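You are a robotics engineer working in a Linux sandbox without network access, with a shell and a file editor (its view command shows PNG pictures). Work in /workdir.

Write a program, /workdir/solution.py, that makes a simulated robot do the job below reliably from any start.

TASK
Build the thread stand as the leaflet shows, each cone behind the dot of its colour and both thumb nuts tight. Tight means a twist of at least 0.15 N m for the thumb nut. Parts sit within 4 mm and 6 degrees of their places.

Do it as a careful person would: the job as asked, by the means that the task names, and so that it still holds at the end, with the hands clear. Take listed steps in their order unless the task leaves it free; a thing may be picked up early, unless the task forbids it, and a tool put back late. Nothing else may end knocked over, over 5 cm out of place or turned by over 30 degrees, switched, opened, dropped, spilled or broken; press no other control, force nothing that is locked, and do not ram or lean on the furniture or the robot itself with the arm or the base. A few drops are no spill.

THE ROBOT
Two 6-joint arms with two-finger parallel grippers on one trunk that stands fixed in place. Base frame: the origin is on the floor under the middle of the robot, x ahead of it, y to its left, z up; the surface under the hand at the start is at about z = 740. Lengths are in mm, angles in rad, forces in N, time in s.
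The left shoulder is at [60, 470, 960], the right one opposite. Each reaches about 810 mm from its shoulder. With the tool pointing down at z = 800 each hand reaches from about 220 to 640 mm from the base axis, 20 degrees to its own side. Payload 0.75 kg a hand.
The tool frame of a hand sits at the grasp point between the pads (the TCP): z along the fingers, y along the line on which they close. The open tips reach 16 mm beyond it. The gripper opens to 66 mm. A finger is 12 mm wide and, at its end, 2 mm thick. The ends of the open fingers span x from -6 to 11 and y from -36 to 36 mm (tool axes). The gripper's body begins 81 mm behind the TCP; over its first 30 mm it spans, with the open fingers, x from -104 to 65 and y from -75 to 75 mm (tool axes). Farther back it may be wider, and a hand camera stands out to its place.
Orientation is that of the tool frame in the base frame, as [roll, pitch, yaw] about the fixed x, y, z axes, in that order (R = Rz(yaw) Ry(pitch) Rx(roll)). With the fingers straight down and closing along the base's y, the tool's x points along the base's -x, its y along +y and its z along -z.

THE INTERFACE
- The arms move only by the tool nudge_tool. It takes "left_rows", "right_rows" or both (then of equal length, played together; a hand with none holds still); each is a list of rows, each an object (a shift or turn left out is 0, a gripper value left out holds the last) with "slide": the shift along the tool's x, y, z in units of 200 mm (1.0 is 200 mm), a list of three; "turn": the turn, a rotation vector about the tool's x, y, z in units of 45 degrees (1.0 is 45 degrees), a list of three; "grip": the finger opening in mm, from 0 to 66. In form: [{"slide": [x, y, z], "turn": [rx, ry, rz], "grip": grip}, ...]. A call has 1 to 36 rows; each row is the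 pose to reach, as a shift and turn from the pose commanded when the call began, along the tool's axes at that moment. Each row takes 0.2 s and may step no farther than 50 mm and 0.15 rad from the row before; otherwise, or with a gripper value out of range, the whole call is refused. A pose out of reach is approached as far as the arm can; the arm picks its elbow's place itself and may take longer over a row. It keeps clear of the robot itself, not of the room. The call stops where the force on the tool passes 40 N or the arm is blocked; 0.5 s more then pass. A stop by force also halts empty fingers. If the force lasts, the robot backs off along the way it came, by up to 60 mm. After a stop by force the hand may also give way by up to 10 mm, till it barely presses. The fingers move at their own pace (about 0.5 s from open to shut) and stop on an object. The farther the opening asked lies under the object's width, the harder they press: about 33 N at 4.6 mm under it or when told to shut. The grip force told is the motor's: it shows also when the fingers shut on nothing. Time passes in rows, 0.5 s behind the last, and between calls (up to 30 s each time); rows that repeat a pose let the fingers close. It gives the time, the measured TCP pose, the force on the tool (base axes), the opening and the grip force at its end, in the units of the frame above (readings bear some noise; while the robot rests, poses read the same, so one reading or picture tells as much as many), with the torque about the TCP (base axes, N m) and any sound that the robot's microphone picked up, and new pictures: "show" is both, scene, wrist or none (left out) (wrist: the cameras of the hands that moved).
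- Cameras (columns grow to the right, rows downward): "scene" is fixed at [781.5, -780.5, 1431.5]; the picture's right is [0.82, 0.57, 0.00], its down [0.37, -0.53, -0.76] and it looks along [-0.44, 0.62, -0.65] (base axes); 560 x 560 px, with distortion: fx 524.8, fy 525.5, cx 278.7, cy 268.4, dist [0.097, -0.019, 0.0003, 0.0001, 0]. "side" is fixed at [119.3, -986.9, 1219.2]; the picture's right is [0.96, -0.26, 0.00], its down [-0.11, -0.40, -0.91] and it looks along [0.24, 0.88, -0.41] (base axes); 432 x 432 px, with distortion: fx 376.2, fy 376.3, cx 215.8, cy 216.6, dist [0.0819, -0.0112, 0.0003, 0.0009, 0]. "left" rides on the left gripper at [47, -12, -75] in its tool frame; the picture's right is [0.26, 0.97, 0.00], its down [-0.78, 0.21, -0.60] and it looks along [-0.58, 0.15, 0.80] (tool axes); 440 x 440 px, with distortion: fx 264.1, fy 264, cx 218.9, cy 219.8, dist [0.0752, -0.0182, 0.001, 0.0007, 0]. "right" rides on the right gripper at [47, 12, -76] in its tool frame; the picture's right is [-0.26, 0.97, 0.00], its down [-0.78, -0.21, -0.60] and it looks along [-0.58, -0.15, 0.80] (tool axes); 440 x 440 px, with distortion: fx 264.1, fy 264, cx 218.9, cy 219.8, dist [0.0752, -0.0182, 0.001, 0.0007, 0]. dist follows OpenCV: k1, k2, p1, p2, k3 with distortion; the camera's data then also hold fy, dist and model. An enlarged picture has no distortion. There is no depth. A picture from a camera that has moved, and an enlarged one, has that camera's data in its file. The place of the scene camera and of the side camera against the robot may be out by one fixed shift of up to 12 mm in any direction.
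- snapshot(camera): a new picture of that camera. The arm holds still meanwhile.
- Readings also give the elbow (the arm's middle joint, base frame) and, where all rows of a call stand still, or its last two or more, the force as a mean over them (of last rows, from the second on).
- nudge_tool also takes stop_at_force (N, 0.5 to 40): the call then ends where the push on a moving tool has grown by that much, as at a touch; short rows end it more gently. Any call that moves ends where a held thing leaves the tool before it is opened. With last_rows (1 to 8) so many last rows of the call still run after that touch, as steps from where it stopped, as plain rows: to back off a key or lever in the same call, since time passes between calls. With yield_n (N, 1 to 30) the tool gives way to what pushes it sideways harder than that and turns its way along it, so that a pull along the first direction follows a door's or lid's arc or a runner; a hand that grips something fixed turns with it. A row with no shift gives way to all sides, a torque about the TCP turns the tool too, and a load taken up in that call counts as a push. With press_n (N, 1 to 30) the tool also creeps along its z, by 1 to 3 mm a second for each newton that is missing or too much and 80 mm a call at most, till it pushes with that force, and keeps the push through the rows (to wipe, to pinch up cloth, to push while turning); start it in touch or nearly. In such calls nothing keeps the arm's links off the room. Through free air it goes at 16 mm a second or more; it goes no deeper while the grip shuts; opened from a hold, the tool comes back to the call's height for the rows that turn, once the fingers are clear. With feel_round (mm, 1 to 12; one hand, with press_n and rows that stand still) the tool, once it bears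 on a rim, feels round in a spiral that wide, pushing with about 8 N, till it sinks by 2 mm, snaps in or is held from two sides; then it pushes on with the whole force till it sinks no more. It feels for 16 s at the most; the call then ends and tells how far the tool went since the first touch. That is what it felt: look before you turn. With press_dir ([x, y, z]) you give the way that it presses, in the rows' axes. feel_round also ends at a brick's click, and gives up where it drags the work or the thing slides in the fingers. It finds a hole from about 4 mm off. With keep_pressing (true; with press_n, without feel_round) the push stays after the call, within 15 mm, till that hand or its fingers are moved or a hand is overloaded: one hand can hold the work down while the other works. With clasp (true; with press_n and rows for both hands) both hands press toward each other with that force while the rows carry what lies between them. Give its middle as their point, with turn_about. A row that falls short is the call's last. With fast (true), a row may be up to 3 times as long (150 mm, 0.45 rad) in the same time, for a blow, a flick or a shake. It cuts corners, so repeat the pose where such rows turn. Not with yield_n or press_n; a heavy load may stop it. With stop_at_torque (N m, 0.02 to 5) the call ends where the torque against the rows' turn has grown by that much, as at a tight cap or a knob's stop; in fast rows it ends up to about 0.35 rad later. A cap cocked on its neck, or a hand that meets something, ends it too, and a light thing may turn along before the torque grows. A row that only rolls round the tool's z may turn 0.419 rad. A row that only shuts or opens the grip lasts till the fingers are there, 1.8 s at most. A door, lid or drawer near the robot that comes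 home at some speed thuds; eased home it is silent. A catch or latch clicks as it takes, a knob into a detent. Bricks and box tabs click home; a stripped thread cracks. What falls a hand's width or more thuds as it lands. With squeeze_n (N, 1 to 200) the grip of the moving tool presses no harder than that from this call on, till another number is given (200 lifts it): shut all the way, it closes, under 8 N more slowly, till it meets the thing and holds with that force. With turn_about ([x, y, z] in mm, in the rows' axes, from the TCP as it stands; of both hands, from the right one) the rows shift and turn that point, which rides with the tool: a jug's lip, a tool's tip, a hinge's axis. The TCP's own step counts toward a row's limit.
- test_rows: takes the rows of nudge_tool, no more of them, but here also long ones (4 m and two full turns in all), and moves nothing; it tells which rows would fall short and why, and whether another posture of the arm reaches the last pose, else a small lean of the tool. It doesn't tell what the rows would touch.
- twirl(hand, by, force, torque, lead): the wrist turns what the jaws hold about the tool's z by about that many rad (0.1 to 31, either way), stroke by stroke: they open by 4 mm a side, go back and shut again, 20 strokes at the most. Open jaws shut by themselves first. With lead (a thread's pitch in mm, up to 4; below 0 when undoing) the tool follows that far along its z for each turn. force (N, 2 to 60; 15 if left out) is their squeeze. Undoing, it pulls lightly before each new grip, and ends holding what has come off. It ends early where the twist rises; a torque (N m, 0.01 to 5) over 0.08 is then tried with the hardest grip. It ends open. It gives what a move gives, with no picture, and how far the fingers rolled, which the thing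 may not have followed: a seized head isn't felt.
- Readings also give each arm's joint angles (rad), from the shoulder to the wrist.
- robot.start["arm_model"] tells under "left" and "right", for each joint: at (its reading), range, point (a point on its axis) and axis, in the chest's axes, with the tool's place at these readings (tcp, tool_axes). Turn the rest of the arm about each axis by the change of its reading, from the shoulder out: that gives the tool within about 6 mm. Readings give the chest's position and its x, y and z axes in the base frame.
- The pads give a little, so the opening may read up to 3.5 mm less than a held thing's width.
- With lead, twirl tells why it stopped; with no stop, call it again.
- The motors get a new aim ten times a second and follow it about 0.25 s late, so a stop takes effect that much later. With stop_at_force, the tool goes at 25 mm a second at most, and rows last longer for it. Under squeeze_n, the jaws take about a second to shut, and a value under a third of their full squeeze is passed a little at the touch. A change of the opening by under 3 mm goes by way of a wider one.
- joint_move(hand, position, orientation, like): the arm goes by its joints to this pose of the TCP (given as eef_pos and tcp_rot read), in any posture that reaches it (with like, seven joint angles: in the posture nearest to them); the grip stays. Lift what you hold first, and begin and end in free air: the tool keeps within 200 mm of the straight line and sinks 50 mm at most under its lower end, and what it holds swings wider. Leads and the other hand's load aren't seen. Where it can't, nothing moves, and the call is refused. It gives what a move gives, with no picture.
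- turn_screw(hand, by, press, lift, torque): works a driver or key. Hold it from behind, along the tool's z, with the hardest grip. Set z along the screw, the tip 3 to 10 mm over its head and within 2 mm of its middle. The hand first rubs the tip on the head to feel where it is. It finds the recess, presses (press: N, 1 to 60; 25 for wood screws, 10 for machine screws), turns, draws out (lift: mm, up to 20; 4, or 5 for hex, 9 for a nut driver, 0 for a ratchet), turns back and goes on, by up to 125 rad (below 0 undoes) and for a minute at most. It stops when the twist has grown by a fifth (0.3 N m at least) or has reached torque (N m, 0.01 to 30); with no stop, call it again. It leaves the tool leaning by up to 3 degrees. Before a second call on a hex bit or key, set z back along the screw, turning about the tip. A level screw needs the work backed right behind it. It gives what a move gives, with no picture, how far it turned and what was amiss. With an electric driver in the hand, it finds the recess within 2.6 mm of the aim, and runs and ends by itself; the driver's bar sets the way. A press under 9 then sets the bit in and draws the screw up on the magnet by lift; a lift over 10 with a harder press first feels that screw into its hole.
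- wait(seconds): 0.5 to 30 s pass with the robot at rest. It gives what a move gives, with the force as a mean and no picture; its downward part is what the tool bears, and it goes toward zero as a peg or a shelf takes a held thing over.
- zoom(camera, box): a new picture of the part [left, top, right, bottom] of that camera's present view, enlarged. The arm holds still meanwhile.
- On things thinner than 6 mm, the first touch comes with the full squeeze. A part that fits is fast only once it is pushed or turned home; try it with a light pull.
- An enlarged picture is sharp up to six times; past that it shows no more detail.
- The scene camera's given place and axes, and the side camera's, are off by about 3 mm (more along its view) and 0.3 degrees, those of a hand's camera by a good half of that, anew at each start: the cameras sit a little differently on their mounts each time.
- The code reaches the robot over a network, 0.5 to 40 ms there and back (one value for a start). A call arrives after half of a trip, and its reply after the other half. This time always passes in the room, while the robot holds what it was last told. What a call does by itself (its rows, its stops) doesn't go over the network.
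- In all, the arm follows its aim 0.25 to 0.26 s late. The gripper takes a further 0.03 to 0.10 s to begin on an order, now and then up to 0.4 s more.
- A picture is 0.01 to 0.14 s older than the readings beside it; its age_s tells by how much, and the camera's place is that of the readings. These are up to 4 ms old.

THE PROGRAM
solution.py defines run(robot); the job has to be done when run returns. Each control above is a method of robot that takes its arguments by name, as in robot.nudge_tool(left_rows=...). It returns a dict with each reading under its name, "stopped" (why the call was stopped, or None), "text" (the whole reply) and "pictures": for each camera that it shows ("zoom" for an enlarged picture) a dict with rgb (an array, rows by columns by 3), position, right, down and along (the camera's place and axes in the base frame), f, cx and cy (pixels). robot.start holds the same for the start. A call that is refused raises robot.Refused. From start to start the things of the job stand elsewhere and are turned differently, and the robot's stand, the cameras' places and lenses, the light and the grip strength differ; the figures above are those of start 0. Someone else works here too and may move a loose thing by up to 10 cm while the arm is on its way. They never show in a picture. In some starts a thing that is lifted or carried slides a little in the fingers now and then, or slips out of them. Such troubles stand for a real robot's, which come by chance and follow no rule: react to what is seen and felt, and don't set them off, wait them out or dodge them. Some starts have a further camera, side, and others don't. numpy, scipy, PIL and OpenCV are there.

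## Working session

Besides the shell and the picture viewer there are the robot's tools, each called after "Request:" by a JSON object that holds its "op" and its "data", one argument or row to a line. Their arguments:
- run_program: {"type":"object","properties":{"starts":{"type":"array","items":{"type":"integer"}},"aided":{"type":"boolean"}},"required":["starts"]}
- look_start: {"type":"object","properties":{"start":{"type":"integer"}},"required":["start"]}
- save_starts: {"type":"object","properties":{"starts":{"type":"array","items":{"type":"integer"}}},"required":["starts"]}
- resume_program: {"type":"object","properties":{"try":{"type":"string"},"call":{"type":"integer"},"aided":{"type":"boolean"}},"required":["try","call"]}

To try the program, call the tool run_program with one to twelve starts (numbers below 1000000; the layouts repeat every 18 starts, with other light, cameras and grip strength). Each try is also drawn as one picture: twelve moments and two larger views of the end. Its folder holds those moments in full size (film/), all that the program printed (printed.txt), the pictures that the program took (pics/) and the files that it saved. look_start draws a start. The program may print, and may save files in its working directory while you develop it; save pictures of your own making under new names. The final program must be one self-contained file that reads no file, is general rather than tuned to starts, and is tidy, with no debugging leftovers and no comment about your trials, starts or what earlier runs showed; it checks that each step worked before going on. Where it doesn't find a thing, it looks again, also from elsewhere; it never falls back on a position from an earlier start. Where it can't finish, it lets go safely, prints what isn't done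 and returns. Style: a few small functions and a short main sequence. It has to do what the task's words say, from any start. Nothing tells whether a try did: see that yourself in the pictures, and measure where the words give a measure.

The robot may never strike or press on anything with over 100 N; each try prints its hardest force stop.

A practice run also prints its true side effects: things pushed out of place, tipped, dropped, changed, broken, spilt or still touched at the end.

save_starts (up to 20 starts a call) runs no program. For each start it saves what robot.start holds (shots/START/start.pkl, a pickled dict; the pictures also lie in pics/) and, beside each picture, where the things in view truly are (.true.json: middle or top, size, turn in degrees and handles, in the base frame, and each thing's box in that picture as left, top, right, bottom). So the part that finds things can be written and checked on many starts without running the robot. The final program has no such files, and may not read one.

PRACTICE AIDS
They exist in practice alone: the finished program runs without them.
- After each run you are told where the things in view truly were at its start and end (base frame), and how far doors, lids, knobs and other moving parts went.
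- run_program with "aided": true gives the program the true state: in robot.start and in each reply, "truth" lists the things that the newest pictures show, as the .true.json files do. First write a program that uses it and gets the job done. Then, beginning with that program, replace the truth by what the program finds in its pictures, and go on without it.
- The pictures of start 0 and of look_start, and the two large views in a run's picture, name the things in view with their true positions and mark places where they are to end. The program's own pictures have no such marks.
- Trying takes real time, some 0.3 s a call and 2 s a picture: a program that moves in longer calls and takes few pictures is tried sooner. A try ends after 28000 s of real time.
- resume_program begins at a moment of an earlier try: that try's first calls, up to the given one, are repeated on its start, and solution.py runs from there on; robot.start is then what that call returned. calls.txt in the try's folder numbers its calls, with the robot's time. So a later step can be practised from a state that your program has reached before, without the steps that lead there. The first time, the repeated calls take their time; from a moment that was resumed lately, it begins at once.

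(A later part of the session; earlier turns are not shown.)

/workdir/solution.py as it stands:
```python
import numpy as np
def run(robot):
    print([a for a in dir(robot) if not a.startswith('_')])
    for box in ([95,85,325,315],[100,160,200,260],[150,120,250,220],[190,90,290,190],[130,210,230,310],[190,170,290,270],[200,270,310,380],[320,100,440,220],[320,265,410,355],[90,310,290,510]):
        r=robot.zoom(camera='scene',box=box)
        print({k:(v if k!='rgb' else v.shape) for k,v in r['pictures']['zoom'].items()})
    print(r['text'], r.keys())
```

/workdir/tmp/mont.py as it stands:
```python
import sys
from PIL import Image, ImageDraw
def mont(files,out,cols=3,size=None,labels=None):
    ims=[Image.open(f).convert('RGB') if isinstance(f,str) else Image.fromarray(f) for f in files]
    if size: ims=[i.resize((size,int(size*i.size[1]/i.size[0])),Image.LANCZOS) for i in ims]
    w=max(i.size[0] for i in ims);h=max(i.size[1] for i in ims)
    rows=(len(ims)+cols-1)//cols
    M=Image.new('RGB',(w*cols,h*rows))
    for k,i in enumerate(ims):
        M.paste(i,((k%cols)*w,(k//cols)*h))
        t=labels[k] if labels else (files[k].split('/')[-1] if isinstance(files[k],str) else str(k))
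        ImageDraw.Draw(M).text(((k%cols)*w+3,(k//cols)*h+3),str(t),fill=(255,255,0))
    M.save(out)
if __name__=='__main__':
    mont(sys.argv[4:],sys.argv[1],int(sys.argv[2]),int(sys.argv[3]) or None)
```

```bash
cd /workdir; ls runs/002_start2 runs/002_start2/pics; head -c 600 runs/002_start2/printed.txt; cat runs/002_start2/calls.txt; python3 tmp/mont.py tmp/a.png 3 0 $(ls runs/002_start2/pics/*zoom*.png | head -9)
```

```text
runs/002_start2:
calls.txt
film
film.png
pics
printed.txt
solution.py

runs/002_start2/pics:
000_left.json
000_left.png
000_right.json
000_right.png
000_scene.json
000_scene.png
000_side.json
000_side.png
001_zoom.json
001_zoom.png
002_zoom.json
002_zoom.png
003_zoom.json
003_zoom.png
004_zoom.json
004_zoom.png
005_zoom.json
005_zoom.png
006_zoom.json
006_zoom.png
007_zoom.json
007_zoom.png
008_zoom.json
008_zoom.png
009_zoom.json
009_zoom.png
010_zoom.json
010_zoom.png
['Refused', 'start']
{'position': array([  94.4,  505.8, 1753.3]), 'right': array([-0.7729, -0.6345,  0.    ]), 'down': array([-0.537 ,  0.6542, -0.5326]), 'along': array([ 0.3379, -0.4116, -0.8464]), 'f': 1220.8, 'cx': 446.2, 'cy': 445.3, 'age_s': 0.092, 'rgb': (560, 560, 3)}
{'position': array([  94.4,  505.8, 1753.3]), 'right': array([-0.7729, -0.6345,  0.    ]), 'down': array([-0.537 ,  0.6542, -0.5326]), 'along': array([ 0.3379, -0.4116, -0.8464]), 'f': 2799.0, 'cx': 999.1, 'cy': 606.7, 'age_s': 0.045, 'rgb': (560, 560, 3)}
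{'position': array([  94.4,  505.8, 1753.3]), 'right': array([-0.1 0.0 s zoom
2 0.1 s zoom
3 0.1 s zoom
4 0.1 s zoom
5 0.1 s zoom
6 0.1 s zoom
7 0.2 s zoom
8 0.2 s zoom
9 0.2 s zoom
10 0.2 s zoom
```

View /workdir/tmp/a.png

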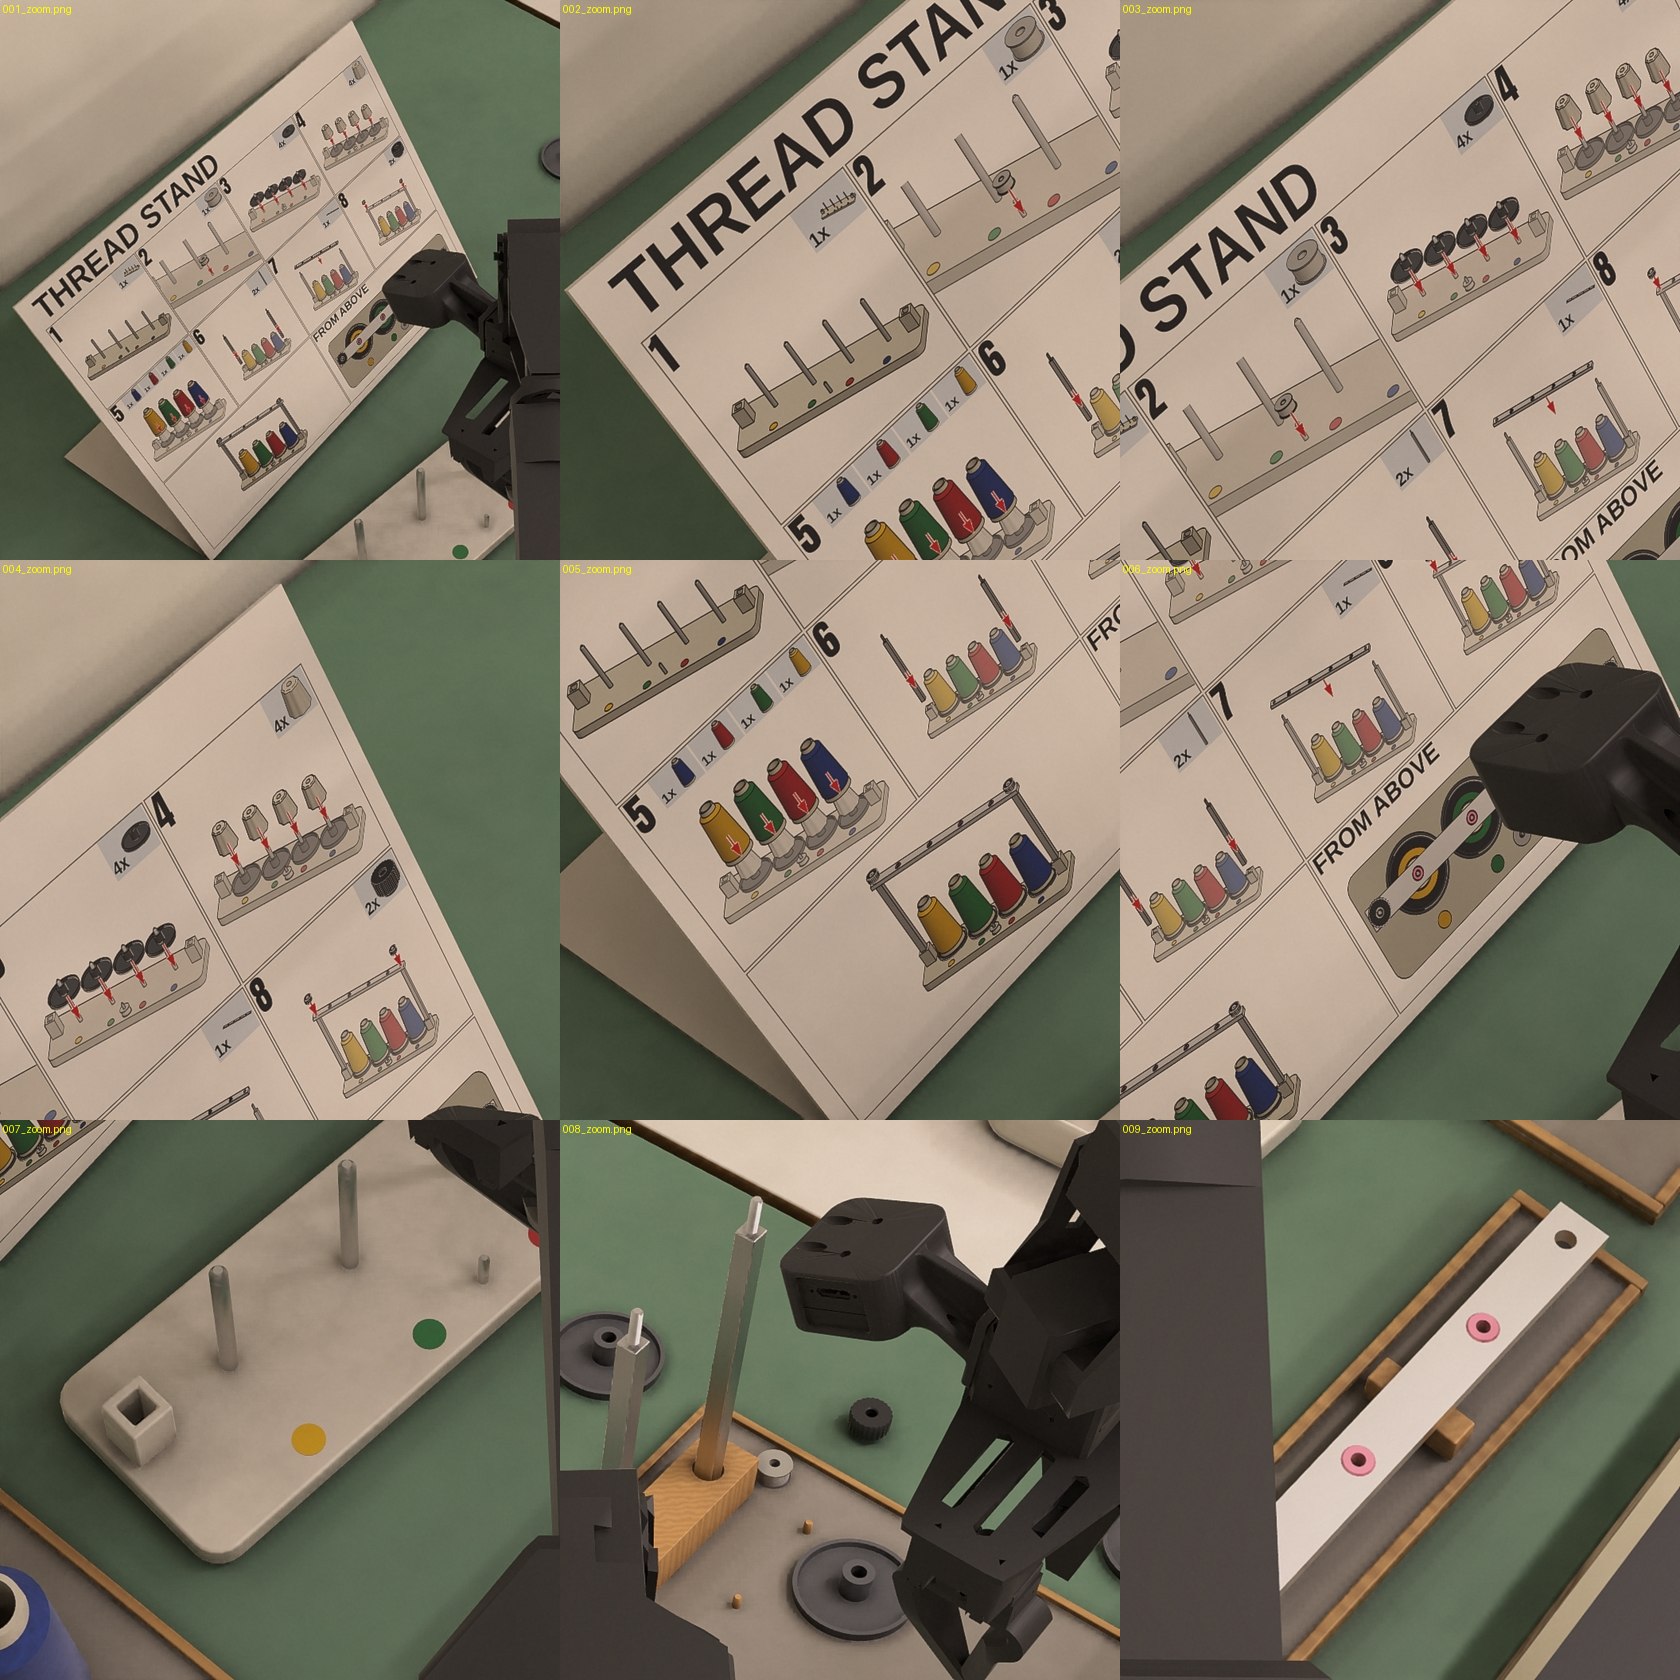

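```bash
cd /workdir; pip list 2>/dev/null | head -40; mkdir -p dev; cat > dev/base0.py <<'E'
import numpy as np, pickle, time
from scipy.spatial.transform import Rotation as Rot
LOG=[]
class Rec:
    def __init__(s,robot): s.r=robot; s.last=dict(robot.start); s.Refused=robot.Refused; s.start=robot.start; s.n=0; LOG.append(('start',{},s.strip(robot.start),0))
    def strip(s,r):
        d=dict(r); d['pictures']={k:{a:b for a,b in v.items() if a!='rgb'} for k,v in r.get('pictures',{}).items()}; return d
    def __getattr__(s,name):
        def f(**kw):
            t=time.time(); r=getattr(s.r,name)(**kw); s.n+=1
            LOG.append((name,kw,s.strip(r),time.time()-t))
            s.last.update(r); return r
        return f
    def save(s): pickle.dump(LOG,open('log.pkl','wb'))
def pose(rb,h):
    return np.array(rb.last[h+'_eef_pos']),Rot.from_euler('xyz',rb.last[h+'_tcp_rot']).as_matrix()
def down(yaw=0,tilt=0):
    return Rot.from_euler('z',yaw,degrees=True).as_matrix()@Rot.from_euler('y',-tilt,degrees=True).as_matrix()@np.diag([-1.,1,-1])
def go(rb,h,p,R=None,grip=None,step=35,hold=0,**kw):
    p0,R0=pose(rb,h)
    if R is None: R=R0
    d=R0.T@(np.array(p)-p0); w=Rot.from_matrix(R0.T@R).as_rotvec()
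    n=max(1,int(np.ceil(max(np.linalg.norm(d)/step,np.linalg.norm(w)/0.14))))
    rows=[{'slide':list(d*k/n/200),'turn':list(w*k/n/(np.pi/4))} for k in list(range(1,n+1))+[n]*hold]
    if grip is not None:
        for r in rows: r['grip']=grip
    return rb.nudge_tool(**{h+'_rows':rows},**kw)
def rel(rb,h,d,**kw):
    p0,R0=pose(rb,h); return go(rb,h,p0+np.array(d),**kw)
def jm(rb,h,p,R,**kw):
    return rb.joint_move(hand=h,position=[float(x) for x in p],orientation=[float(x) for x in Rot.from_matrix(R).as_euler('xyz')],**kw)
E
cat dev/base0.py > solution.py; cat >> solution.py <<'E'
def run(robot):
    rb=Rec(robot); np.set_printoptions(precision=2,suppress=True)
    try:
        r=jm(rb,'left',[250,400,1080],down(0)); print(r['text'])
        r=jm(rb,'right',[330,-100,930],down(0)); print(r['text'])
        r=rel(rb,'right',[0,0,0],hold=2); print(r['text'])
        for ax in range(3):
            for s in [1]*8+[-1]*12:
                d=np.zeros(3); d[ax]=s
                r=rel(rb,'right',d); print(d,r['right_eef_pos'],r['right_tcp_rot'],r['right_wrist_force'],r['right_joint angles'])
        for p,yaw,tilt in [([330,-100,930],0,0),([330,-50,930],30,0),([330,0,930],60,0),([330,-80,900],90,0),([300,-20,980],0,-15),([300,-20,980],-30,-15),([380,-100,900],60,0),([380,-60,920],60,20),([380,0,940],60,30),([300,-150,1050],45,-10),([250,-50,900],20,0),([400,-120,950],120,0),([330,-100,930],0,0)]:
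            r=go(rb,'right',p,down(yaw,tilt),show='wrist'); print(p,r['right_eef_pos'],r['right_wrist_force'],r['stopped'],r['t'])
        print(r['text']); print(r['truth'])
        r=rb.zoom(camera='right',box=[0,0,440,440]); print(r['text'],{k:v for k,v in r['pictures']['zoom'].items() if k!='rgb'},r['pictures']['zoom']['rgb'].shape)
        r=rb.zoom(camera='right',box=[110,110,330,330]); print(r['text'],{k:v for k,v in r['pictures']['zoom'].items() if k!='rgb'},r['pictures']['zoom']['rgb'].shape)
        r=rb.zoom(camera='right',box=[0,110,440,330]); print(r['text'],{k:v for k,v in r['pictures']['zoom'].items() if k!='rgb'},r['pictures']['zoom']['rgb'].shape)
        for box in ([255,215,345,305],[325,180,415,270],[230,300,330,400]):
            r=rb.zoom(camera='scene',box=box); print(r['truth'])
    finally:
        rb.save(); print([(l[0][:2],round(l[3],1)) for l in LOG])
E
```

```text
(no output)
```

Request:
{"op": "run_program", "data": {
  "starts": [0],
  "aided": true
}}

```text
start 0: the program ran to its end; ended at 72 s after 82 calls; force stops 0; side effects: none; picture: runs/003_start0/film.png
truly, at the start (base frame, mm): thread stand base middle [381.0, 11.0, 790.0], turned -102.0 degrees; cone dish middle [489.0, -505.0, 749.0], turned 79.0 degrees; cone holder middle [248.0, 303.0, 766.0], turned -91.0 degrees; yellow overlock cone middle [490.0, 394.0, 802.0], turned -112.0 degrees; cone dish middle [252.0, -263.0, 755.0], turned -90.0 degrees; cone holder middle [250.0, 413.0, 766.0], turned -91.0 degrees; green overlock cone middle [487.0, 298.0, 802.0], turned -91.0 degrees; cone dish middle [353.0, -284.0, 755.0], turned 41.0 degrees; cone holder middle [316.0, 272.0, 766.0], turned 66.0 degrees; red overlock cone middle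 [402.0, 410.0, 802.0], turned -91.0 degrees; cone dish middle [595.0, -387.0, 749.0], turned -104.0 degrees; cone holder middle [321.0, 377.0, 766.0], turned 168.0 degrees; blue overlock cone middle [399.0, 300.0, 802.0], turned -91.0 degrees; thread guide bar middle [215.0, 14.0, 764.0], turned -92.0 degrees; square post middle [478.0, -268.0, 856.0], turned -90.0 degrees; square post middle [478.0, -368.0, 856.0], turned -90.0 degrees
truly, at the end (base frame, mm): thread stand base middle [381.0, 11.0, 790.0], turned -102.0 degrees; cone dish middle [489.0, -505.0, 749.0], turned 79.0 degrees; cone holder middle [248.0, 303.0, 766.0], turned -91.0 degrees; yellow overlock cone middle [490.0, 394.0, 802.0], turned -112.0 degrees; cone dish middle [252.0, -263.0, 755.0], turned -90.0 degrees; cone holder middle [250.0, 413.0, 766.0], turned -91.0 degrees; green overlock cone middle [487.0, 298.0, 802.0], turned -91.0 degrees; cone dish middle [353.0, -284.0, 755.0], turned 41.0 degrees; cone holder middle [316.0, 272.0, 766.0], turned 66.0 degrees; red overlock cone middle [402.0, 410.0, 802.0], turned -91.0 degrees; cone dish middle [595.0, -387.0, 749.0], turned -104.0 degrees; cone holder middle [321.0, 377.0, 766.0], turned 168.0 degrees; blue overlock cone middle [399.0, 300.0, 802.0], turned -91.0 degrees; thread guide bar middle [215.0, 14.0, 764.0], turned -92.0 degrees; square post middle [478.0, -268.0, 856.0], turned -90.0 degrees; square post middle [478.0, -368.0, 856.0], turned -90.0 degrees
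verlock cone', 'centre': [487.0, 298.0, 802.0], 'size': [59.0, 59.0, 112.0], 'yaw': -91.0, 'tilt': 0, 'foot_top_z': [746.0, 858.0]}, {'name': 'cone dish', 'centre': [353.0, -284.0, 755.0], 'size': [69.0, 69.0, 18.0], 'yaw': 41.0, 'tilt': 0, 'foot_top_z': [746.0, 764.0]}, {'name': 'cone holder', 'centre': [316.0, 272.0, 766.0], 'size': [46.0, 46.0, 40.0], 'yaw': 66.0, 'tilt': 0, 'foot_top_z': [746.0, 786.0]}, {'name': 'red overlock cone', 'centre': [402.0, 410.0, 802.0], 'size': [59.0, 59.0, 112.0], 'yaw': -91.0, 'tilt': 0, 'foot_top_z': [746.0, 858.0]}, {'name': 'cone dish', 'centre': [595.0, -387.0, 749.0], 'size': [69.0, 69.0, 18.0], 'yaw': -104.0, 'tilt': 0, 'foot_top_z': [740.0, 758.0]}, {'name': 'cone holder', 'centre': [321.0, 377.0, 766.0], 'size': [46.0, 46.0, 40.0], 'yaw': 168.0, 'tilt': 0, 'foot_top_z': [746.0, 786.0]}, {'name': 'blue overlock cone', 'centre': [399.0, 300.0, 802.0], 'size': [59.0, 59.0, 112.0], 'yaw': -91.0, 'tilt': 0, 'foot_top_z': [746.0, 858.0]}, {'name': 'thread guide bar', 'centre': [215.0, 14.0, 764.0], 'size': [344.0, 22.0, 8.0], 'yaw': -92.0, 'tilt': 0, 'foot_top_z': [760.0, 768.0]}, {'name': 'square post', 'centre': [478.0, -268.0, 856.0], 'size': [12.0, 12.0, 220.0], 'yaw': -90.0, 'tilt': 0, 'foot_top_z': [746.0, 966.0]}, {'name': 'square post', 'centre': [478.0, -368.0, 856.0], 'size': [12.0, 12.0, 220.0], 'yaw': -90.0, 'tilt': 0, 'foot_top_z': [746.0, 966.0]}]
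[('st', 0), ('jo', 1.8), ('jo', 1.2), ('nu', 1.2), ('nu', 0.8), ('nu', 1.0), ('nu', 1.7), ('nu', 0.9), ('nu', 0.9), ('nu', 0.8), ('nu', 0.8), ('nu', 0.9), ('nu', 0.8), ('nu', 1.7), ('nu', 0.8), ('nu', 0.9), ('nu', 0.9), ('nu', 0.9), ('nu', 0.8), ('nu', 0.9), ('nu', 1.6), ('nu', 0.9), ('nu', 0.8), ('nu', 0.8), ('nu', 0.9), ('nu', 0.9), ('nu', 0.9), ('nu', 1.6), ('nu', 0.8), ('nu', 0.9), ('nu', 0.8), ('nu', 0.8), ('nu', 0.9), ('nu', 0.9), ('nu', 1.6), ('nu', 0.9), ('nu', 0.9), ('nu', 0.9), ('nu', 1.0), ('nu', 0.9), ('nu', 0.9), ('nu', 1.6), ('nu', 0.9), ('nu', 0.9), ('nu', 0.8), ('nu', 1.0), ('nu', 0.9), ('nu', 0.9), ('nu', 1.7), ('nu', 0.9), ('nu', 0.8), ('nu', 0.9), ('nu', 0.9), ('nu', 0.9), ('nu', 0.9), ('nu', 1.8), ('nu', 0.9), ('nu', 1.0), ('nu', 0.9), ('nu', 0.9), ('nu', 0.8), ('nu', 1.0), ('nu', 1.7), ('nu', 0.8), ('nu', 1.8), ('nu', 2.3), ('nu', 2.3), ('nu', 2.4), ('nu', 5.0), ('nu', 2.5), ('nu', 4.4), ('nu', 2.7), ('nu', 1.9), ('nu', 3.0), ('nu', 2.8), ('nu', 4.8), ('nu', 4.8), ('zo', 1.1), ('zo', 0.6), ('zo', 0.6), ('zo', 0.9), ('zo', 0.8), ('zo', 0.8)]
```

```bash
cd /workdir; ls runs/*3_start0; cut -c1-900 runs/003_start0/printed.txt
```

```text
calls.txt
film
film.png
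log.pkl
pics
printed.txt
solution.py
t: 1.6
left_eef_pos: [250.4, 399.0, 1077.5]
left_tcp_rot: [3.138, -0.014, 3.14]
left_wrist_force: [4.9, -2.2, 5.2]
left_torque: [0.04, 0.33, -0.03]
left_finger_gap: 65.9
left_grip_force: 0.0
left_joint angles: [0.354, -0.504, 0.0, 1.99, 0.002, 1.672, 0.353]
left_elbow: [-27.0, 502.0, 1250.9]
right_eef_pos: [329.6, -124.6, 1042.5]
right_tcp_rot: [-3.133, -0.01, -3.136]
right_wrist_force: [-2.9, -3.8, -3.0]
right_torque: [0.06, -0.17, -0.04]
right_finger_gap: 65.9
right_grip_force: 0.1
right_joint angles: [0.906, 0.283, 0.0, 1.25, 0.003, 1.621, 0.901]
right_elbow: [147.1, -359.1, 1230.9]
chest position: [0.2, 0.0, 960.1]
chest axes: [[1.0, 0.0001, 0.0], [-0.0001, 1.0, 0.0], [0.0, 0.0, 1.0]]
t: 2.6
left_eef_pos: [250.1, 399.2, 1077.0]
left_tcp_rot: [3.138, -0.016, 3.138]
left_wrist_force: [6.3, -1.9, 4.0]
left_torque: [0.03, 0.31, 0.01]
left_finger_gap: 65.9
left_grip_force: 0.0
left_joint angles: [0.354, -0.504, 0.0, 1.991, 0.002, 1.672, 0.351]
left_elbow: [-27.0, 502.0, 1250.9]
right_eef_pos: [329.2, -101.3, 928.3]
right_tcp_rot: [-3.136, -0.007, -3.141]
right_wrist_force: [0.3, 0.7, 4.0]
right_torque: [-0.16, 0.16, -0.01]
right_finger_gap: 65.9
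right_grip_force: 0.1
right_joint angles: [0.939, 0.396, 0.0, 1.464, 0.003, 1.288, 0.935]
right_elbow: [161.0, -332.0, 1214.0]
chest position: [0.2, 0.0, 960.1]
chest axes: [[1.0, 0.0, 0.0], [0.0, 1.0, 0.0], [0.0, 0.0, 1.0]]
t: 3.8
left_eef_pos: [250.2, 399.3, 1076.8]
left_tcp_rot: [3.138, -0.016, 3.14]
left_wrist_force: [5.2, -2.8, 3.8]
left_mean force: [5.42, -2.57, 4.59]
left_torque: [0.06, 0.32, 0.01]
left_finger_gap: 65.9
left_grip_force: 0.2
left_joint angles: [0.354, -0.504, 0.0, 1.991, 0.002, 1.67, 0.351]
left_elbow: [-27.0, 502.0, 1250.9]
right_eef_pos: [329.3, -101.3, 927.7]
right_tcp_rot: [-3.138, -0.007, -3.141]
right_wrist_force: [1.0, -0.3, 4.5]
right_mean force: [0.68, 0.86, 4.3]
right_torque: [-0.22, 0.22, 0.02]
right_finger_gap: 65.9
right_grip_force: 0.0
right_joint angles: [0.939, 0.396, 0.0, 1.466, 0.003, 1.286, 0.935]
right_elbow: [161.0, -332.0, 1214.0]
right joints allow a turn about the tool's z of: [2.094, -4.014]
chest position: [0.2, 0.0, 960.1]
chest axes: [[1.0, 0.0, 0.0], [0.0, 1.0, 0.0], [0.0, 0.0, 1.0]]
[1. 0. 0.] [329.3, -101.3, 925.6] [-3.135, -0.009, 3.142] [-4.3, -6.8, 0.6] [0.939, 0.401, 0.0, 1.466, 0.003, 1.286, 0.935]
[1. 0. 0.] [329.3, -101.3, 925.3] [-3.133, -0.009, 3.142] [-2.7, -3.1, 1.6] [0.939, 0.401, 0.0, 1.466, 0.003, 1.286, 0.935]
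[1. 0. 0.] [329.4, -101.5, 924.5] [-3.133, -0.01, 3.142] [-5.4, -7.5, -1.6] [0.939, 0.403, 0.0, 1.466, 0.003, 1.286, 0.935]
[1. 0. 0.] [330.4, -101.6, 924.3] [-3.133, -0.01, 3.142] [-7.0, -9.6, -1.2] [0.937, 0.405, 0.0, 1.464, 0.003, 1.286, 0.935]
[1. 0. 0.] [331.0, -101.4, 924.6] [-3.133, -0.01, 3.142] [-7.6, -10.5, -1.5] [0.935, 0.407, 0.0, 1.461, 0.003, 1.288, 0.934]
[1. 0. 0.] [331.3, -101.6, 924.7] [-3.133, -0.009, 3.142] [-4.6, -6.4, -0.2] [0.935, 0.407, 0.0, 1.461, 0.003, 1.288, 0.932]
[1. 0. 0.] [331.9, -101.9, 923.3] [-3.129, -0.012, -3.142] [-6.5, -8.4, -1.2] [0.934, 0.41, 0.0, 1.461, 0.003, 1.288, 0.93]
[1. 0. 0.] [333.8, -101.7, 923.6] [-3.133, -0.01, -3.141] [-8.2, -10.0, -1.4] [0.93, 0.412, 0.0, 1.454, 0.003, 1.288, 0.927]
[-1.  0.  0.] [333.9, -101.6, 923.7] [-3.133, -0.01, -3.141] [-7.3, -8.9, -1.5] [0.93, 0.412, 0.0, 1.454, 0.003, 1.288, 0.927]
[-1.  0.  0.] [334.0, -101.6, 923.7] [-3.133, -0.01, -3.141] [-2.1, -3.6, 0.9] [0.93, 0.414, 0.0, 1.454, 0.003, 1.288, 0.927]
[-1.  0.  0.] [333.8, -101.9, 923.3] [-3.131, -0.01, -3.141] [3.7, 4.0, 2.7] [0.93, 0.414, 0.0, 1.456, 0.003, 1.288, 0.927]
[-1.  0.  0.] [333.7, -102.0, 923.2] [-3.131, -0.01, -3.141] [0.4, 0.2, 1.2] [0.93, 0.414, 0.0, 1.456, 0.003, 1.288, 0.927]
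[-1.  0.  0.] [333.7, -102.5, 922.9] [-3.129, -0.01, 3.141] [3.1, 4.6, 2.1] [0.93, 0.414, 0.0, 1.457, 0.003, 1.288, 0.927]
[-1.  0.  0.] [331.5, -101.5, 922.1] [-3.127, -0.012, 3.142] [3.8, 4.9, 2.2] [0.935, 0.412, 0.0, 1.459, 0.003, 1.288, 0.932]
[-1.  0.  0.] [331.4, -101.5, 922.0] [-3.127, -0.012, 3.142] [4.0, 5.9, 2.1] [0.935, 0.412, 0.0, 1.461, 0.003, 1.288, 0.934]
[-1.  0.  0.] [329.4, -101.9, 920.1] [-3.124, -0.016, -3.142] [5.6, 6.8, 2.0] [0.939, 0.412, 0.0, 1.468, 0.003, 1.285, 0.937]
[-1.  0.  0.] [328.5, -102.2, 919.6] [-3.122, -0.016, -3.141] [6.8, 7.9, 1.6] [0.939, 0.412, 0.0, 1.47, 0.003, 1.285, 0.939]
[-1.  0.  0.] [327.7, -102.4, 918.4] [-3.122, -0.016, 3.14] [6.4, 8.6, 1.0] [0.941, 0.412, 0.0, 1.473, 0.003, 1.281, 0.939]
[-1.  0.  0.] [327.0, -102.5, 917.5] [-3.121, -0.017, 3.14] [6.6, 7.3, 0.3] [0.941, 0.412, 0.0, 1.477, 0.003, 1.279, 0.941]
[-1.  0.  0.] [326.4, -103.0, 916.8] [-3.119, -0.019, 3.14] [8.2, 9.6, 0.5] [0.942, 0.412, 0.0, 1.48, 0.003, 1.279, 0.941]
[0. 1. 0.] [324.5, -101.7, 916.8] [-3.119, -0.019, 3.141] [3.6, 5.4, -1.4] [0.948, 0.412, 0.0, 1.48, 0.003, 1.279, 0.946]
[0. 1. 0.] [323.8, -101.6, 916.8] [-3.118, -0.017, 3.14] [2.4, 2.8, -2.2] [0.948, 0.41, 0.0, 1.48, 0.003, 1.279, 0.948]
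[0. 1. 0.] [324.3, -100.5, 918.2] [-3.122, -0.015, 3.14] [-2.9, -4.0, -3.3] [0.949, 0.41, 0.0, 1.477, 0.002, 1.279, 0.948]
[0. 1. 0.] [324.2, -100.2, 918.4] [-3.122, -0.015, 3.14] [-3.3, -5.6, -2.9] [0.949, 0.41, 0.0, 1.477, 0.002, 1.279, 0.949]
[0. 1. 0.] [325.3, -98.8, 920.4] [-3.126, -0.012, 3.14] [-4.3, -6.5, -3.3] [0.949, 0.41, 0.0, 1.468, 0.002, 1.283, 0.949]
[0. 1. 0.] [325.3, -97.9, 921.5] [-3.128, -0.012, -3.141] [-5.1, -7.2, -1.4] [0.949, 0.41, 0.0, 1.464, 0.002, 1.285, 0.949]
[0. 1. 0.] [324.8, -96.3, 922.9] [-3.131, -0.011, 3.142] [-6.7, -9.1, -1.8] [0.953, 0.412, 0.0, 1.459, 0.002, 1.286, 0.951]
[0. 1. 0.] [325.3, -95.8, 923.9] [-3.131, -0.009, 3.142] [-6.7, -9.7, -1.6] [0.953, 0.412, 0.0, 1.456, 0.002, 1.29, 0.951]
[ 0. -1.  0.] [325.3, -95.7, 923.9] [-3.131, -0.009, 3.142] [-2.7, -5.3, -1.6] [0.953, 0.412, 0.0, 1.456, 0.002, 1.29, 0.951]
[ 0. -1.  0.] [325.3, -95.7, 923.9] [-3.131, -0.009, 3.142] [-0.1, 0.2, -0.3] [0.953, 0.412, 0.0, 1.456, 0.002, 1.29, 0.951]
[ 0. -1.  0.] [325.0, -96.1, 923.4] [-3.13, -0.011, 3.142] [4.0, 5.0, 2.0] [0.953, 0.412, 0.0, 1.457, 0.002, 1.29, 0.951]
[ 0. -1.  0.] [324.3, -97.1, 921.8] [-3.127, -0.012, 3.142] [4.0, 6.1, 3.0] [0.953, 0.412, 0.0, 1.463, 0.002, 1.286, 0.951]
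[ 0. -1.  0.] [323.7, -98.0, 920.0] [-3.124, -0.014, 3.141] [4.4, 7.6, 1.2] [0.953, 0.412, 0.0, 1.468, 0.002, 1.285, 0.951]
[ 0. -1.  0.] [323.8, -98.3, 919.8] [-3.124, -0.014, 3.141] [3.5, 4.9, 0.8] [0.953, 0.412, 0.0, 1.47, 0.002, 1.285, 0.951]
[ 0. -1.  0.] [323.8, -98.4, 919.8] [-3.124, -0.014, 3.141] [5.0, 7.7, 1.1] [0.953, 0.412, 0.0, 1.47, 0.002, 1.285, 0.951]
[ 0. -1.  0.] [323.9, -100.2, 918.6] [-3.121, -0.017, 3.141] [5.6, 8.1, 0.9] [0.951, 0.412, 0.0, 1.475, 0.002, 1.283, 0.948]
[ 0. -1.  0.] [323.8, -100.7, 918.2] [-3.121, -0.017, 3.141] [6.0, 10.5, 0.4] [0.949, 0.41, 0.0, 1.477, 0.002, 1.281, 0.948]
[ 0. -1.  0.] [323.3, -102.0, 916.6] [-3.117, -0.019, -3.141] [6.5, 11.6, -0.1] [0.949, 0.41, 0.0, 1.484, 0.002, 1.279, 0.946]
[ 0. -1.  0.] [323.4, -104.0, 915.3] [-3.114, -0.021, -3.141] [8.6, 11.7, -1.1] [0.946, 0.408, 0.0, 1.491, 0.002, 1.278, 0.944]
[ 0. -1.  0.] [322.7, -104.9, 915.6] [-3.115, -0.021, 3.141] [8.3, 11.6, -1.0] [0.946, 0.405, 0.0, 1.496, 0.002, 1.276, 0.944]
[0. 0. 1.] [322.9, -105.4, 915.8] [-3.115, -0.021, 3.141] [7.8, 13.0, -0.7] [0.944, 0.403, 0.0, 1.497, 0.002, 1.276, 0.944]
[0. 0. 1.] [322.9, -105.4, 915.9] [-3.115, -0.021, 3.141] [2.6, 5.0, -3.3] [0.944, 0.403, 0.0, 1.497, 0.002, 1.276, 0.944]
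[0. 0. 1.] [322.8, -105.4, 916.2] [-3.115, -0.021, 3.141] [2.3, 3.8, -4.4] [0.944, 0.403, 0.0, 1.497, 0.002, 1.276, 0.944]
[0. 0. 1.] [322.6, -105.8, 916.7] [-3.113, -0.023, -3.141] [3.0, 4.5, -4.9] [0.944, 0.401, 0.0, 1.497, 0.002, 1.279, 0.944]
[0. 0. 1.] [322.7, -106.0, 917.0] [-3.114, -0.021, -3.141] [3.7, 5.0, -4.7] [0.944, 0.4, 0.0, 1.497, 0.002, 1.279, 0.944]
[0. 0. 1.] [322.9, -105.9, 919.0] [-3.117, -0.019, -3.141] [4.0, 6.8, -3.1] [0.944, 0.396, 0.0, 1.497, 0.002, 1.279, 0.944]
[0. 0. 1.] [322.1, -106.8, 919.5] [-3.112, -0.023, 3.142] [1.9, 1.8, -5.5] [0.944, 0.396, 0.0, 1.496, 0.002, 1.286, 0.944]
[0. 0. 1.] [322.1, -106.9, 919.8] [-3.112, -0.023, 3.142] [0.8, 1.9, -5.8] [0.944, 0.396, 0.0, 1.496, 0.002, 1.288, 0.942]
[ 0.  0. -1.] [322.5, -107.1, 920.3] [-3.114, -0.023, 3.142] [4.7, 7.4, -2.8] [0.944, 0.394, 0.0, 1.496, 0.002, 1.288, 0.942]
[ 0.  0. -1.] [322.5, -107.1, 920.5] [-3.114, -0.023, 3.142] [5.9, 7.3, -2.9] [0.944, 0.394, 0.0, 1.496, 0.002, 1.288, 0.942]
[ 0.  0. -1.] [322.6, -107.1, 920.7] [-3.114, -0.023, 3.142] [2.3, 3.8, -2.7] [0.944, 0.394, 0.0, 1.496, 0.002, 1.288, 0.942]
[ 0.  0. -1.] [322.9, -106.8, 920.8] [-3.116, -0.021, 3.141] [5.6, 7.7, -1.4] [0.944, 0.393, 0.0, 1.496, 0.002, 1.286, 0.942]
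[ 0.  0. -1.] [323.3, -106.0, 920.9] [-3.119, -0.017, 3.141] [6.3, 8.8, 0.1] [0.944, 0.393, 0.0, 1.496, 0.002, 1.281, 0.942]
[ 0.  0. -1.] [323.6, -105.7, 920.9] [-3.122, -0.016, 3.142] [6.1, 7.5, 1.0] [0.944, 0.393, 0.0, 1.496, 0.002, 1.279, 0.942]
[ 0.  0. -1.] [323.3, -106.0, 919.8] [-3.122, -0.016, 3.142] [6.6, 8.7, 1.3] [0.944, 0.393, 0.0, 1.499, 0.002, 1.276, 0.942]
[ 0.  0. -1.] [323.5, -105.8, 919.8] [-3.122, -0.016, 3.142] [4.1, 7.0, 0.5] [0.944, 0.393, 0.0, 1.499, 0.002, 1.274, 0.942]
[ 0.  0. -1.] [323.7, -105.5, 919.7] [-3.124, -0.014, -3.141] [3.8, 5.6, 0.0] [0.944, 0.393, 0.0, 1.501, 0.002, 1.271, 0.942]
[ 0.  0. -1.] [324.4, -105.6, 919.8] [-3.126, -0.012, 3.141] [4.3, 6.3, 2.2] [0.942, 0.393, 0.0, 1.501, 0.002, 1.269, 0.941]
[ 0.  0. -1.] [324.4, -105.7, 919.6] [-3.126, -0.012, 3.141] [1.3, 1.3, 0.2] [0.942, 0.393, 0.0, 1.501, 0.002, 1.269, 0.941]
[ 0.  0. -1.] [324.5, -105.5, 919.6] [-3.127, -0.012, 3.141] [0.6, 2.5, 0.5] [0.942, 0.393, 0.0, 1.501, 0.002, 1.267, 0.941]
[330, -100, 930] [328.1, -100.8, 928.8] [-4.4, -6.4, -2.8] None 48.7
[330, -50, 930] [330.6, -49.3, 931.5] [-6.6, -12.0, -2.5] None 50.0
[330, 0, 930] [331.9, -1.8, 929.7] [-9.0, -15.2, -3.3] None 51.4
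[330, -80, 900] [328.9, -78.1, 891.7] [8.8, 12.5, -1.5] None 52.7
[300, -20, 980] [300.1, -21.3, 987.5] [-10.0, -14.7, -4.8] None 55.6
[300, -20, 980] [299.4, -19.9, 970.0] [10.7, 16.6, 1.5] None 57.0
[380, -100, 900] [378.5, -98.8, 901.1] [10.0, 12.6, -1.4] None 59.9
[380, -60, 920] [381.6, -63.3, 918.5] [8.7, 10.9, -2.4] None 61.1
[380, 0, 940] [374.4, -2.0, 951.4] [-5.9, -8.6, 0.3] None 62.0
[300, -150, 1050] [304.5, -145.6, 1035.7] [0.8, 0.8, -5.0] None 63.8
[250, -50, 900] [251.5, -51.0, 918.6] [-0.6, -1.3, 3.3] None 65.5
[400, -120, 950] [398.3, -119.3, 945.7] [-9.0, -9.6, -2.3] None 68.7
[330, -100, 930] [330.7, -100.2, 919.9] [9.1, 12.0, -1.2] None 72.2
t: 72.2
left_eef_pos: [249.2, 399.9, 1076.9]
left_tcp_rot: [3.138, -0.011, 3.142]
left_wrist_force: [0.1, -0.9, 0.6]
left_torque: [0.01, 0.02, 0.02]
left_finger_gap: 65.9
left_grip_force: 0.2
left_joint angles: [0.353, -0.511, 0.0, 1.997, 0.002, 1.667, 0.351]
left_elbow: [-29.0, 503.0, 1251.0]
right_eef_pos: [330.7, -100.2, 919.9]
right_tcp_rot: [-3.121, -0.011, -3.14]
right_wrist_force: [9.1, 12.0, -1.2]
right_torque: [-0.19, 0.24, -0.03]
right_finger_gap: 65.9
right_grip_force: 0.1
right_joint angles: [0.941, 0.421, 0.0, 1.456, -0.003, 1.29, 0.939]
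right_elbow: [164.0, -326.9, 1210.1]
right joints allow a turn about the tool's z of: [2.094, -4.014]
chest position: [0.2, 0.0, 960.1]
chest axes: [[1.0, 0.0, 0.0], [0.0, 1.0, 0.0], [0.0, 0.0, 1.0]]
[{'name': 'thread stand base', 'centre': [381.0, 11.0, 790.0], 'size': [354.0, 110.0, 101.0], 'yaw': -102.0, 'tilt': 0, 'foot_top_z': [740.0, 841.0]}, {'name': 'cone dish', 'centre': [489.0, -505.0, 749.0], 'size': [69.0, 69.0, 18.0], 'yaw': 79.0, 'tilt': 0, 'foot_top_z': [740.0, 758.0]}, {'name': 'cone holder', 'centre': [248.0, 303.0, 766.0], 'size': [46.0, 46.0, 40.0], 'yaw': -91.0, 'tilt': 0, 'foot_top_z': [746.0, 786.0]}, {'name': 'yellow overlock cone', 'centre': [490.0, 394.0, 802.0], 'size': [59.0, 59.0, 112.0], 'yaw': -112.0, 'tilt': 0, 'foot_top_z': [746.0, 858.0]}, {'name': 'cone dish', 'centre': [252.0, -263.0, 755.0], 'size': [69.0, 69.0, 18.0], 'yaw': -90.0, 'tilt': 0, 'foot_top_z': [746.0, 764.0]}, {'name': 'cone holder', 'centre': [250.0, 413.0, 766.0], 'size': [46.0, 46.0, 40.0], 'yaw': -91.0, 'tilt': 0, 'foot_top_z': [746.0, 786.0]}, {'name': 'green overlock cone', 'cen
1.04 times; it has an f, cx and cy of its own {'position': array([284.9, -86.3, 995.3]), 'right': array([ 0.26,  0.97, -0.02]), 'down': array([ 0.78, -0.19,  0.59]), 'along': array([ 0.57, -0.17, -0.81]), 'f': 274.8, 'cx': 219.2, 'cy': 220.2, 'age_s': 0.027} (440, 440, 3)
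2.02 times; it has an f, cx and cy of its own {'position': array([284.9, -86.3, 995.2]), 'right': array([ 0.26,  0.97, -0.02]), 'down': array([ 0.78, -0.19,  0.59]), 'along': array([ 0.57, -0.17, -0.81]), 'f': 534.4, 'cx': 217.9, 'cy': 219.7, 'age_s': 0.057} (440, 440, 3)
1.04 times; it has an f, cx and cy of its own {'position': array([284.9, -86.3, 995.2]), 'right': array([ 0.26,  0.97, -0.02]), 'down': array([ 0.78, -0.19,  0.59]), 'along': array([ 0.57, -0.17, -0.81]), 'f': 274.8, 'cx': 219.2, 'cy': 219.8, 'age_s': 0.053} (440, 440, 3)
[{'name': 'thread stand base', 'centre': [381.0, 11.0, 790.0], 'size': [354.0, 110.0, 101.0], 'yaw': -102.0, 'tilt': 0, 'foot_top_z': [740.0, 841.0]}, {'name': 'cone dish', 'centre': [489.0, -505.0, 749.0], 'size': [69.0, 69.0, 18.0], 'yaw': 79.0, 'tilt': 0, 'foot_top_z': [740.0, 758.0]}, {'name': 'cone holder', 'centre': [248.0, 303.0, 766.0], 'size': [46.0, 46.0, 40.0], 'yaw': -91.0, 'tilt': 0, 'foot_top_z': [746.0, 786.0]}, {'name': 'yellow overlock cone', 'centre': [490.0, 394.0, 802.0], 'size': [59.0, 59.0, 112.0], 'yaw': -112.0, 'tilt': 0, 'foot_top_z': [746.0, 858.0]}, {'name': 'cone dish', 'centre': [252.0, -263.0, 755.0], 'size': [69.0, 69.0, 18.0], 'yaw': -90.0, 'tilt': 0, 'foot_top_z': [746.0, 764.0]}, {'name': 'cone holder', 'centre': [250.0, 413.0, 766.0], 'size': [46.0, 46.0, 40.0], 'yaw': -91.0, 'tilt': 0, 'foot_top_z': [746.0, 786.0]}, {'name': 'green overlock cone', 'cen
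[{'name': 'thread stand base', 'centre': [381.0, 11.0, 790.0], 'size': [354.0, 110.0, 101.0], 'yaw': -102.0, 'tilt': 0, 'foot_top_z': [740.0, 841.0]}, {'name': 'cone dish', 'centre': [489.0, -505.0, 749.0], 'size': [69.0, 69.0, 18.0], 'yaw': 79.0, 'tilt': 0, 'foot_top_z': [740.0, 758.0]}, {'name': 'cone holder', 'centre': [248.0, 303.0, 766.0], 'size': [46.0, 46.0, 40.0], 'yaw': -91.0, 'tilt': 0, 'foot_top_z': [746.0, 786.0]}, {'name': 'yellow overlock cone', 'centre': [490.0, 394.0, 802.0], 'size': [59.0, 59.0, 112.0], 'yaw': -112.0, 'tilt': 0, 'foot_top_z': [746.0, 858.0]}, {'name': 'cone dish', 'centre': [252.0, -263.0, 755.0], 'size': [69.0, 69.0, 18.0], 'yaw': -90.0, 'tilt': 0, 'foot_top_z': [746.0, 764.0]}, {'name': 'cone holder', 'centre': [250.0, 413.0, 766.0], 'size': [46.0, 46.0, 40.0], 'yaw': -91.0, 'tilt': 0, 'foot_top_z': [746.0, 786.0]}, {'name': 'green overlock cone', 'cen
[{'name': 'thread stand base', 'centre': [381.0, 11.0, 790.0], 'size': [354.0, 110.0, 101.0], 'yaw': -102.0, 'tilt': 0, 'foot_top_z': [740.0, 841.0]}, {'name': 'cone dish', 'centre': [489.0, -505.0, 749.0], 'size': [69.0, 69.0, 18.0], 'yaw': 79.0, 'tilt': 0, 'foot_top_z': [740.0, 758.0]}, {'name': 'cone holder', 'centre': [248.0, 303.0, 766.0], 'size': [46.0, 46.0, 40.0], 'yaw': -91.0, 'tilt': 0, 'foot_top_z': [746.0, 786.0]}, {'name': 'yellow overlock cone', 'centre': [490.0, 394.0, 802.0], 'size': [59.0, 59.0, 112.0], 'yaw': -112.0, 'tilt': 0, 'foot_top_z': [746.0, 858.0]}, {'name': 'cone dish', 'centre': [252.0, -263.0, 755.0], 'size': [69.0, 69.0, 18.0], 'yaw': -90.0, 'tilt': 0, 'foot_top_z': [746.0, 764.0]}, {'name': 'cone holder', 'centre': [250.0, 413.0, 766.0], 'size': [46.0, 46.0, 40.0], 'yaw': -91.0, 'tilt': 0, 'foot_top_z': [746.0, 786.0]}, {'name': 'green overlock cone', 'cen
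[('st', 0), ('jo', 1.8), ('jo', 1.2), ('nu', 1.2), ('nu', 0.8), ('nu', 1.0), ('nu', 1.7), ('nu', 0.9), ('nu', 0.9), ('nu', 0.8), ('nu', 0.8), ('nu', 0.9), ('nu', 0.8), ('nu', 1.7), ('nu', 0.8), ('nu', 0.9), ('nu', 0.9), ('nu', 0.9), ('nu', 0.8), ('nu', 0.9), ('nu', 1.6), ('nu', 0.9), ('nu', 0.8), ('nu', 0.8), ('nu', 0.9), ('nu', 0.9), ('nu', 0.9), ('nu', 1.6), ('nu', 0.8), ('nu', 0.9), ('nu', 0.8), ('nu', 0.8), ('nu', 0.9), ('nu', 0.9), ('nu', 1.6), ('nu', 0.9), ('nu', 0.9), ('nu', 0.9), ('nu', 1.0), ('nu', 0.9), ('nu', 0.9), ('nu', 1.6), ('nu', 0.9), ('nu', 0.9), ('nu', 0.8), ('nu', 1.0), ('nu', 0.9), ('nu', 0.9), ('nu', 1.7), ('nu', 0.9), ('nu', 0.8), ('nu', 0.9), ('nu', 0.9), ('nu', 0.9), ('nu', 0.9), ('nu', 1.8), ('nu', 0.9), ('nu', 1.0), ('nu', 0.9), ('nu', 0.9), ('nu', 0.8), ('nu', 1.0), ('nu', 1.7), ('nu', 0.8), ('nu', 1.8), ('nu', 2.3), ('nu', 2.3), ('nu', 2.4), ('nu', 5.0), ('nu
```

```bash
cd /workdir; ls runs/003_start0/pics | tr '\n' ' '; python3 tmp/mont.py tmp/a.png 4 0 $(ls runs/003_start0/pics/*right.png | tail -12)
```

```text
000_left.json 000_left.png 000_right.json 000_right.png 000_scene.json 000_scene.png 000_side.json 000_side.png 073_right.json 073_right.png 074_right.json 074_right.png 075_right.json 075_right.png 076_right.json 076_right.png 078_right.json 078_right.png 079_right.json 079_right.png 080_right.json 080_right.png 082_right.json 082_right.png 083_right.json 083_right.png 084_right.json 084_right.png 085_right.json 085_right.png 087_right.json 087_right.png 088_right.json 088_right.png 090_zoom.json 090_zoom.png 091_zoom.json 091_zoom.png 092_zoom.json 092_zoom.png 093_zoom.json 093_zoom.png 094_zoom.json 094_zoom.png 095_zoom.json 095_zoom.png 
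```

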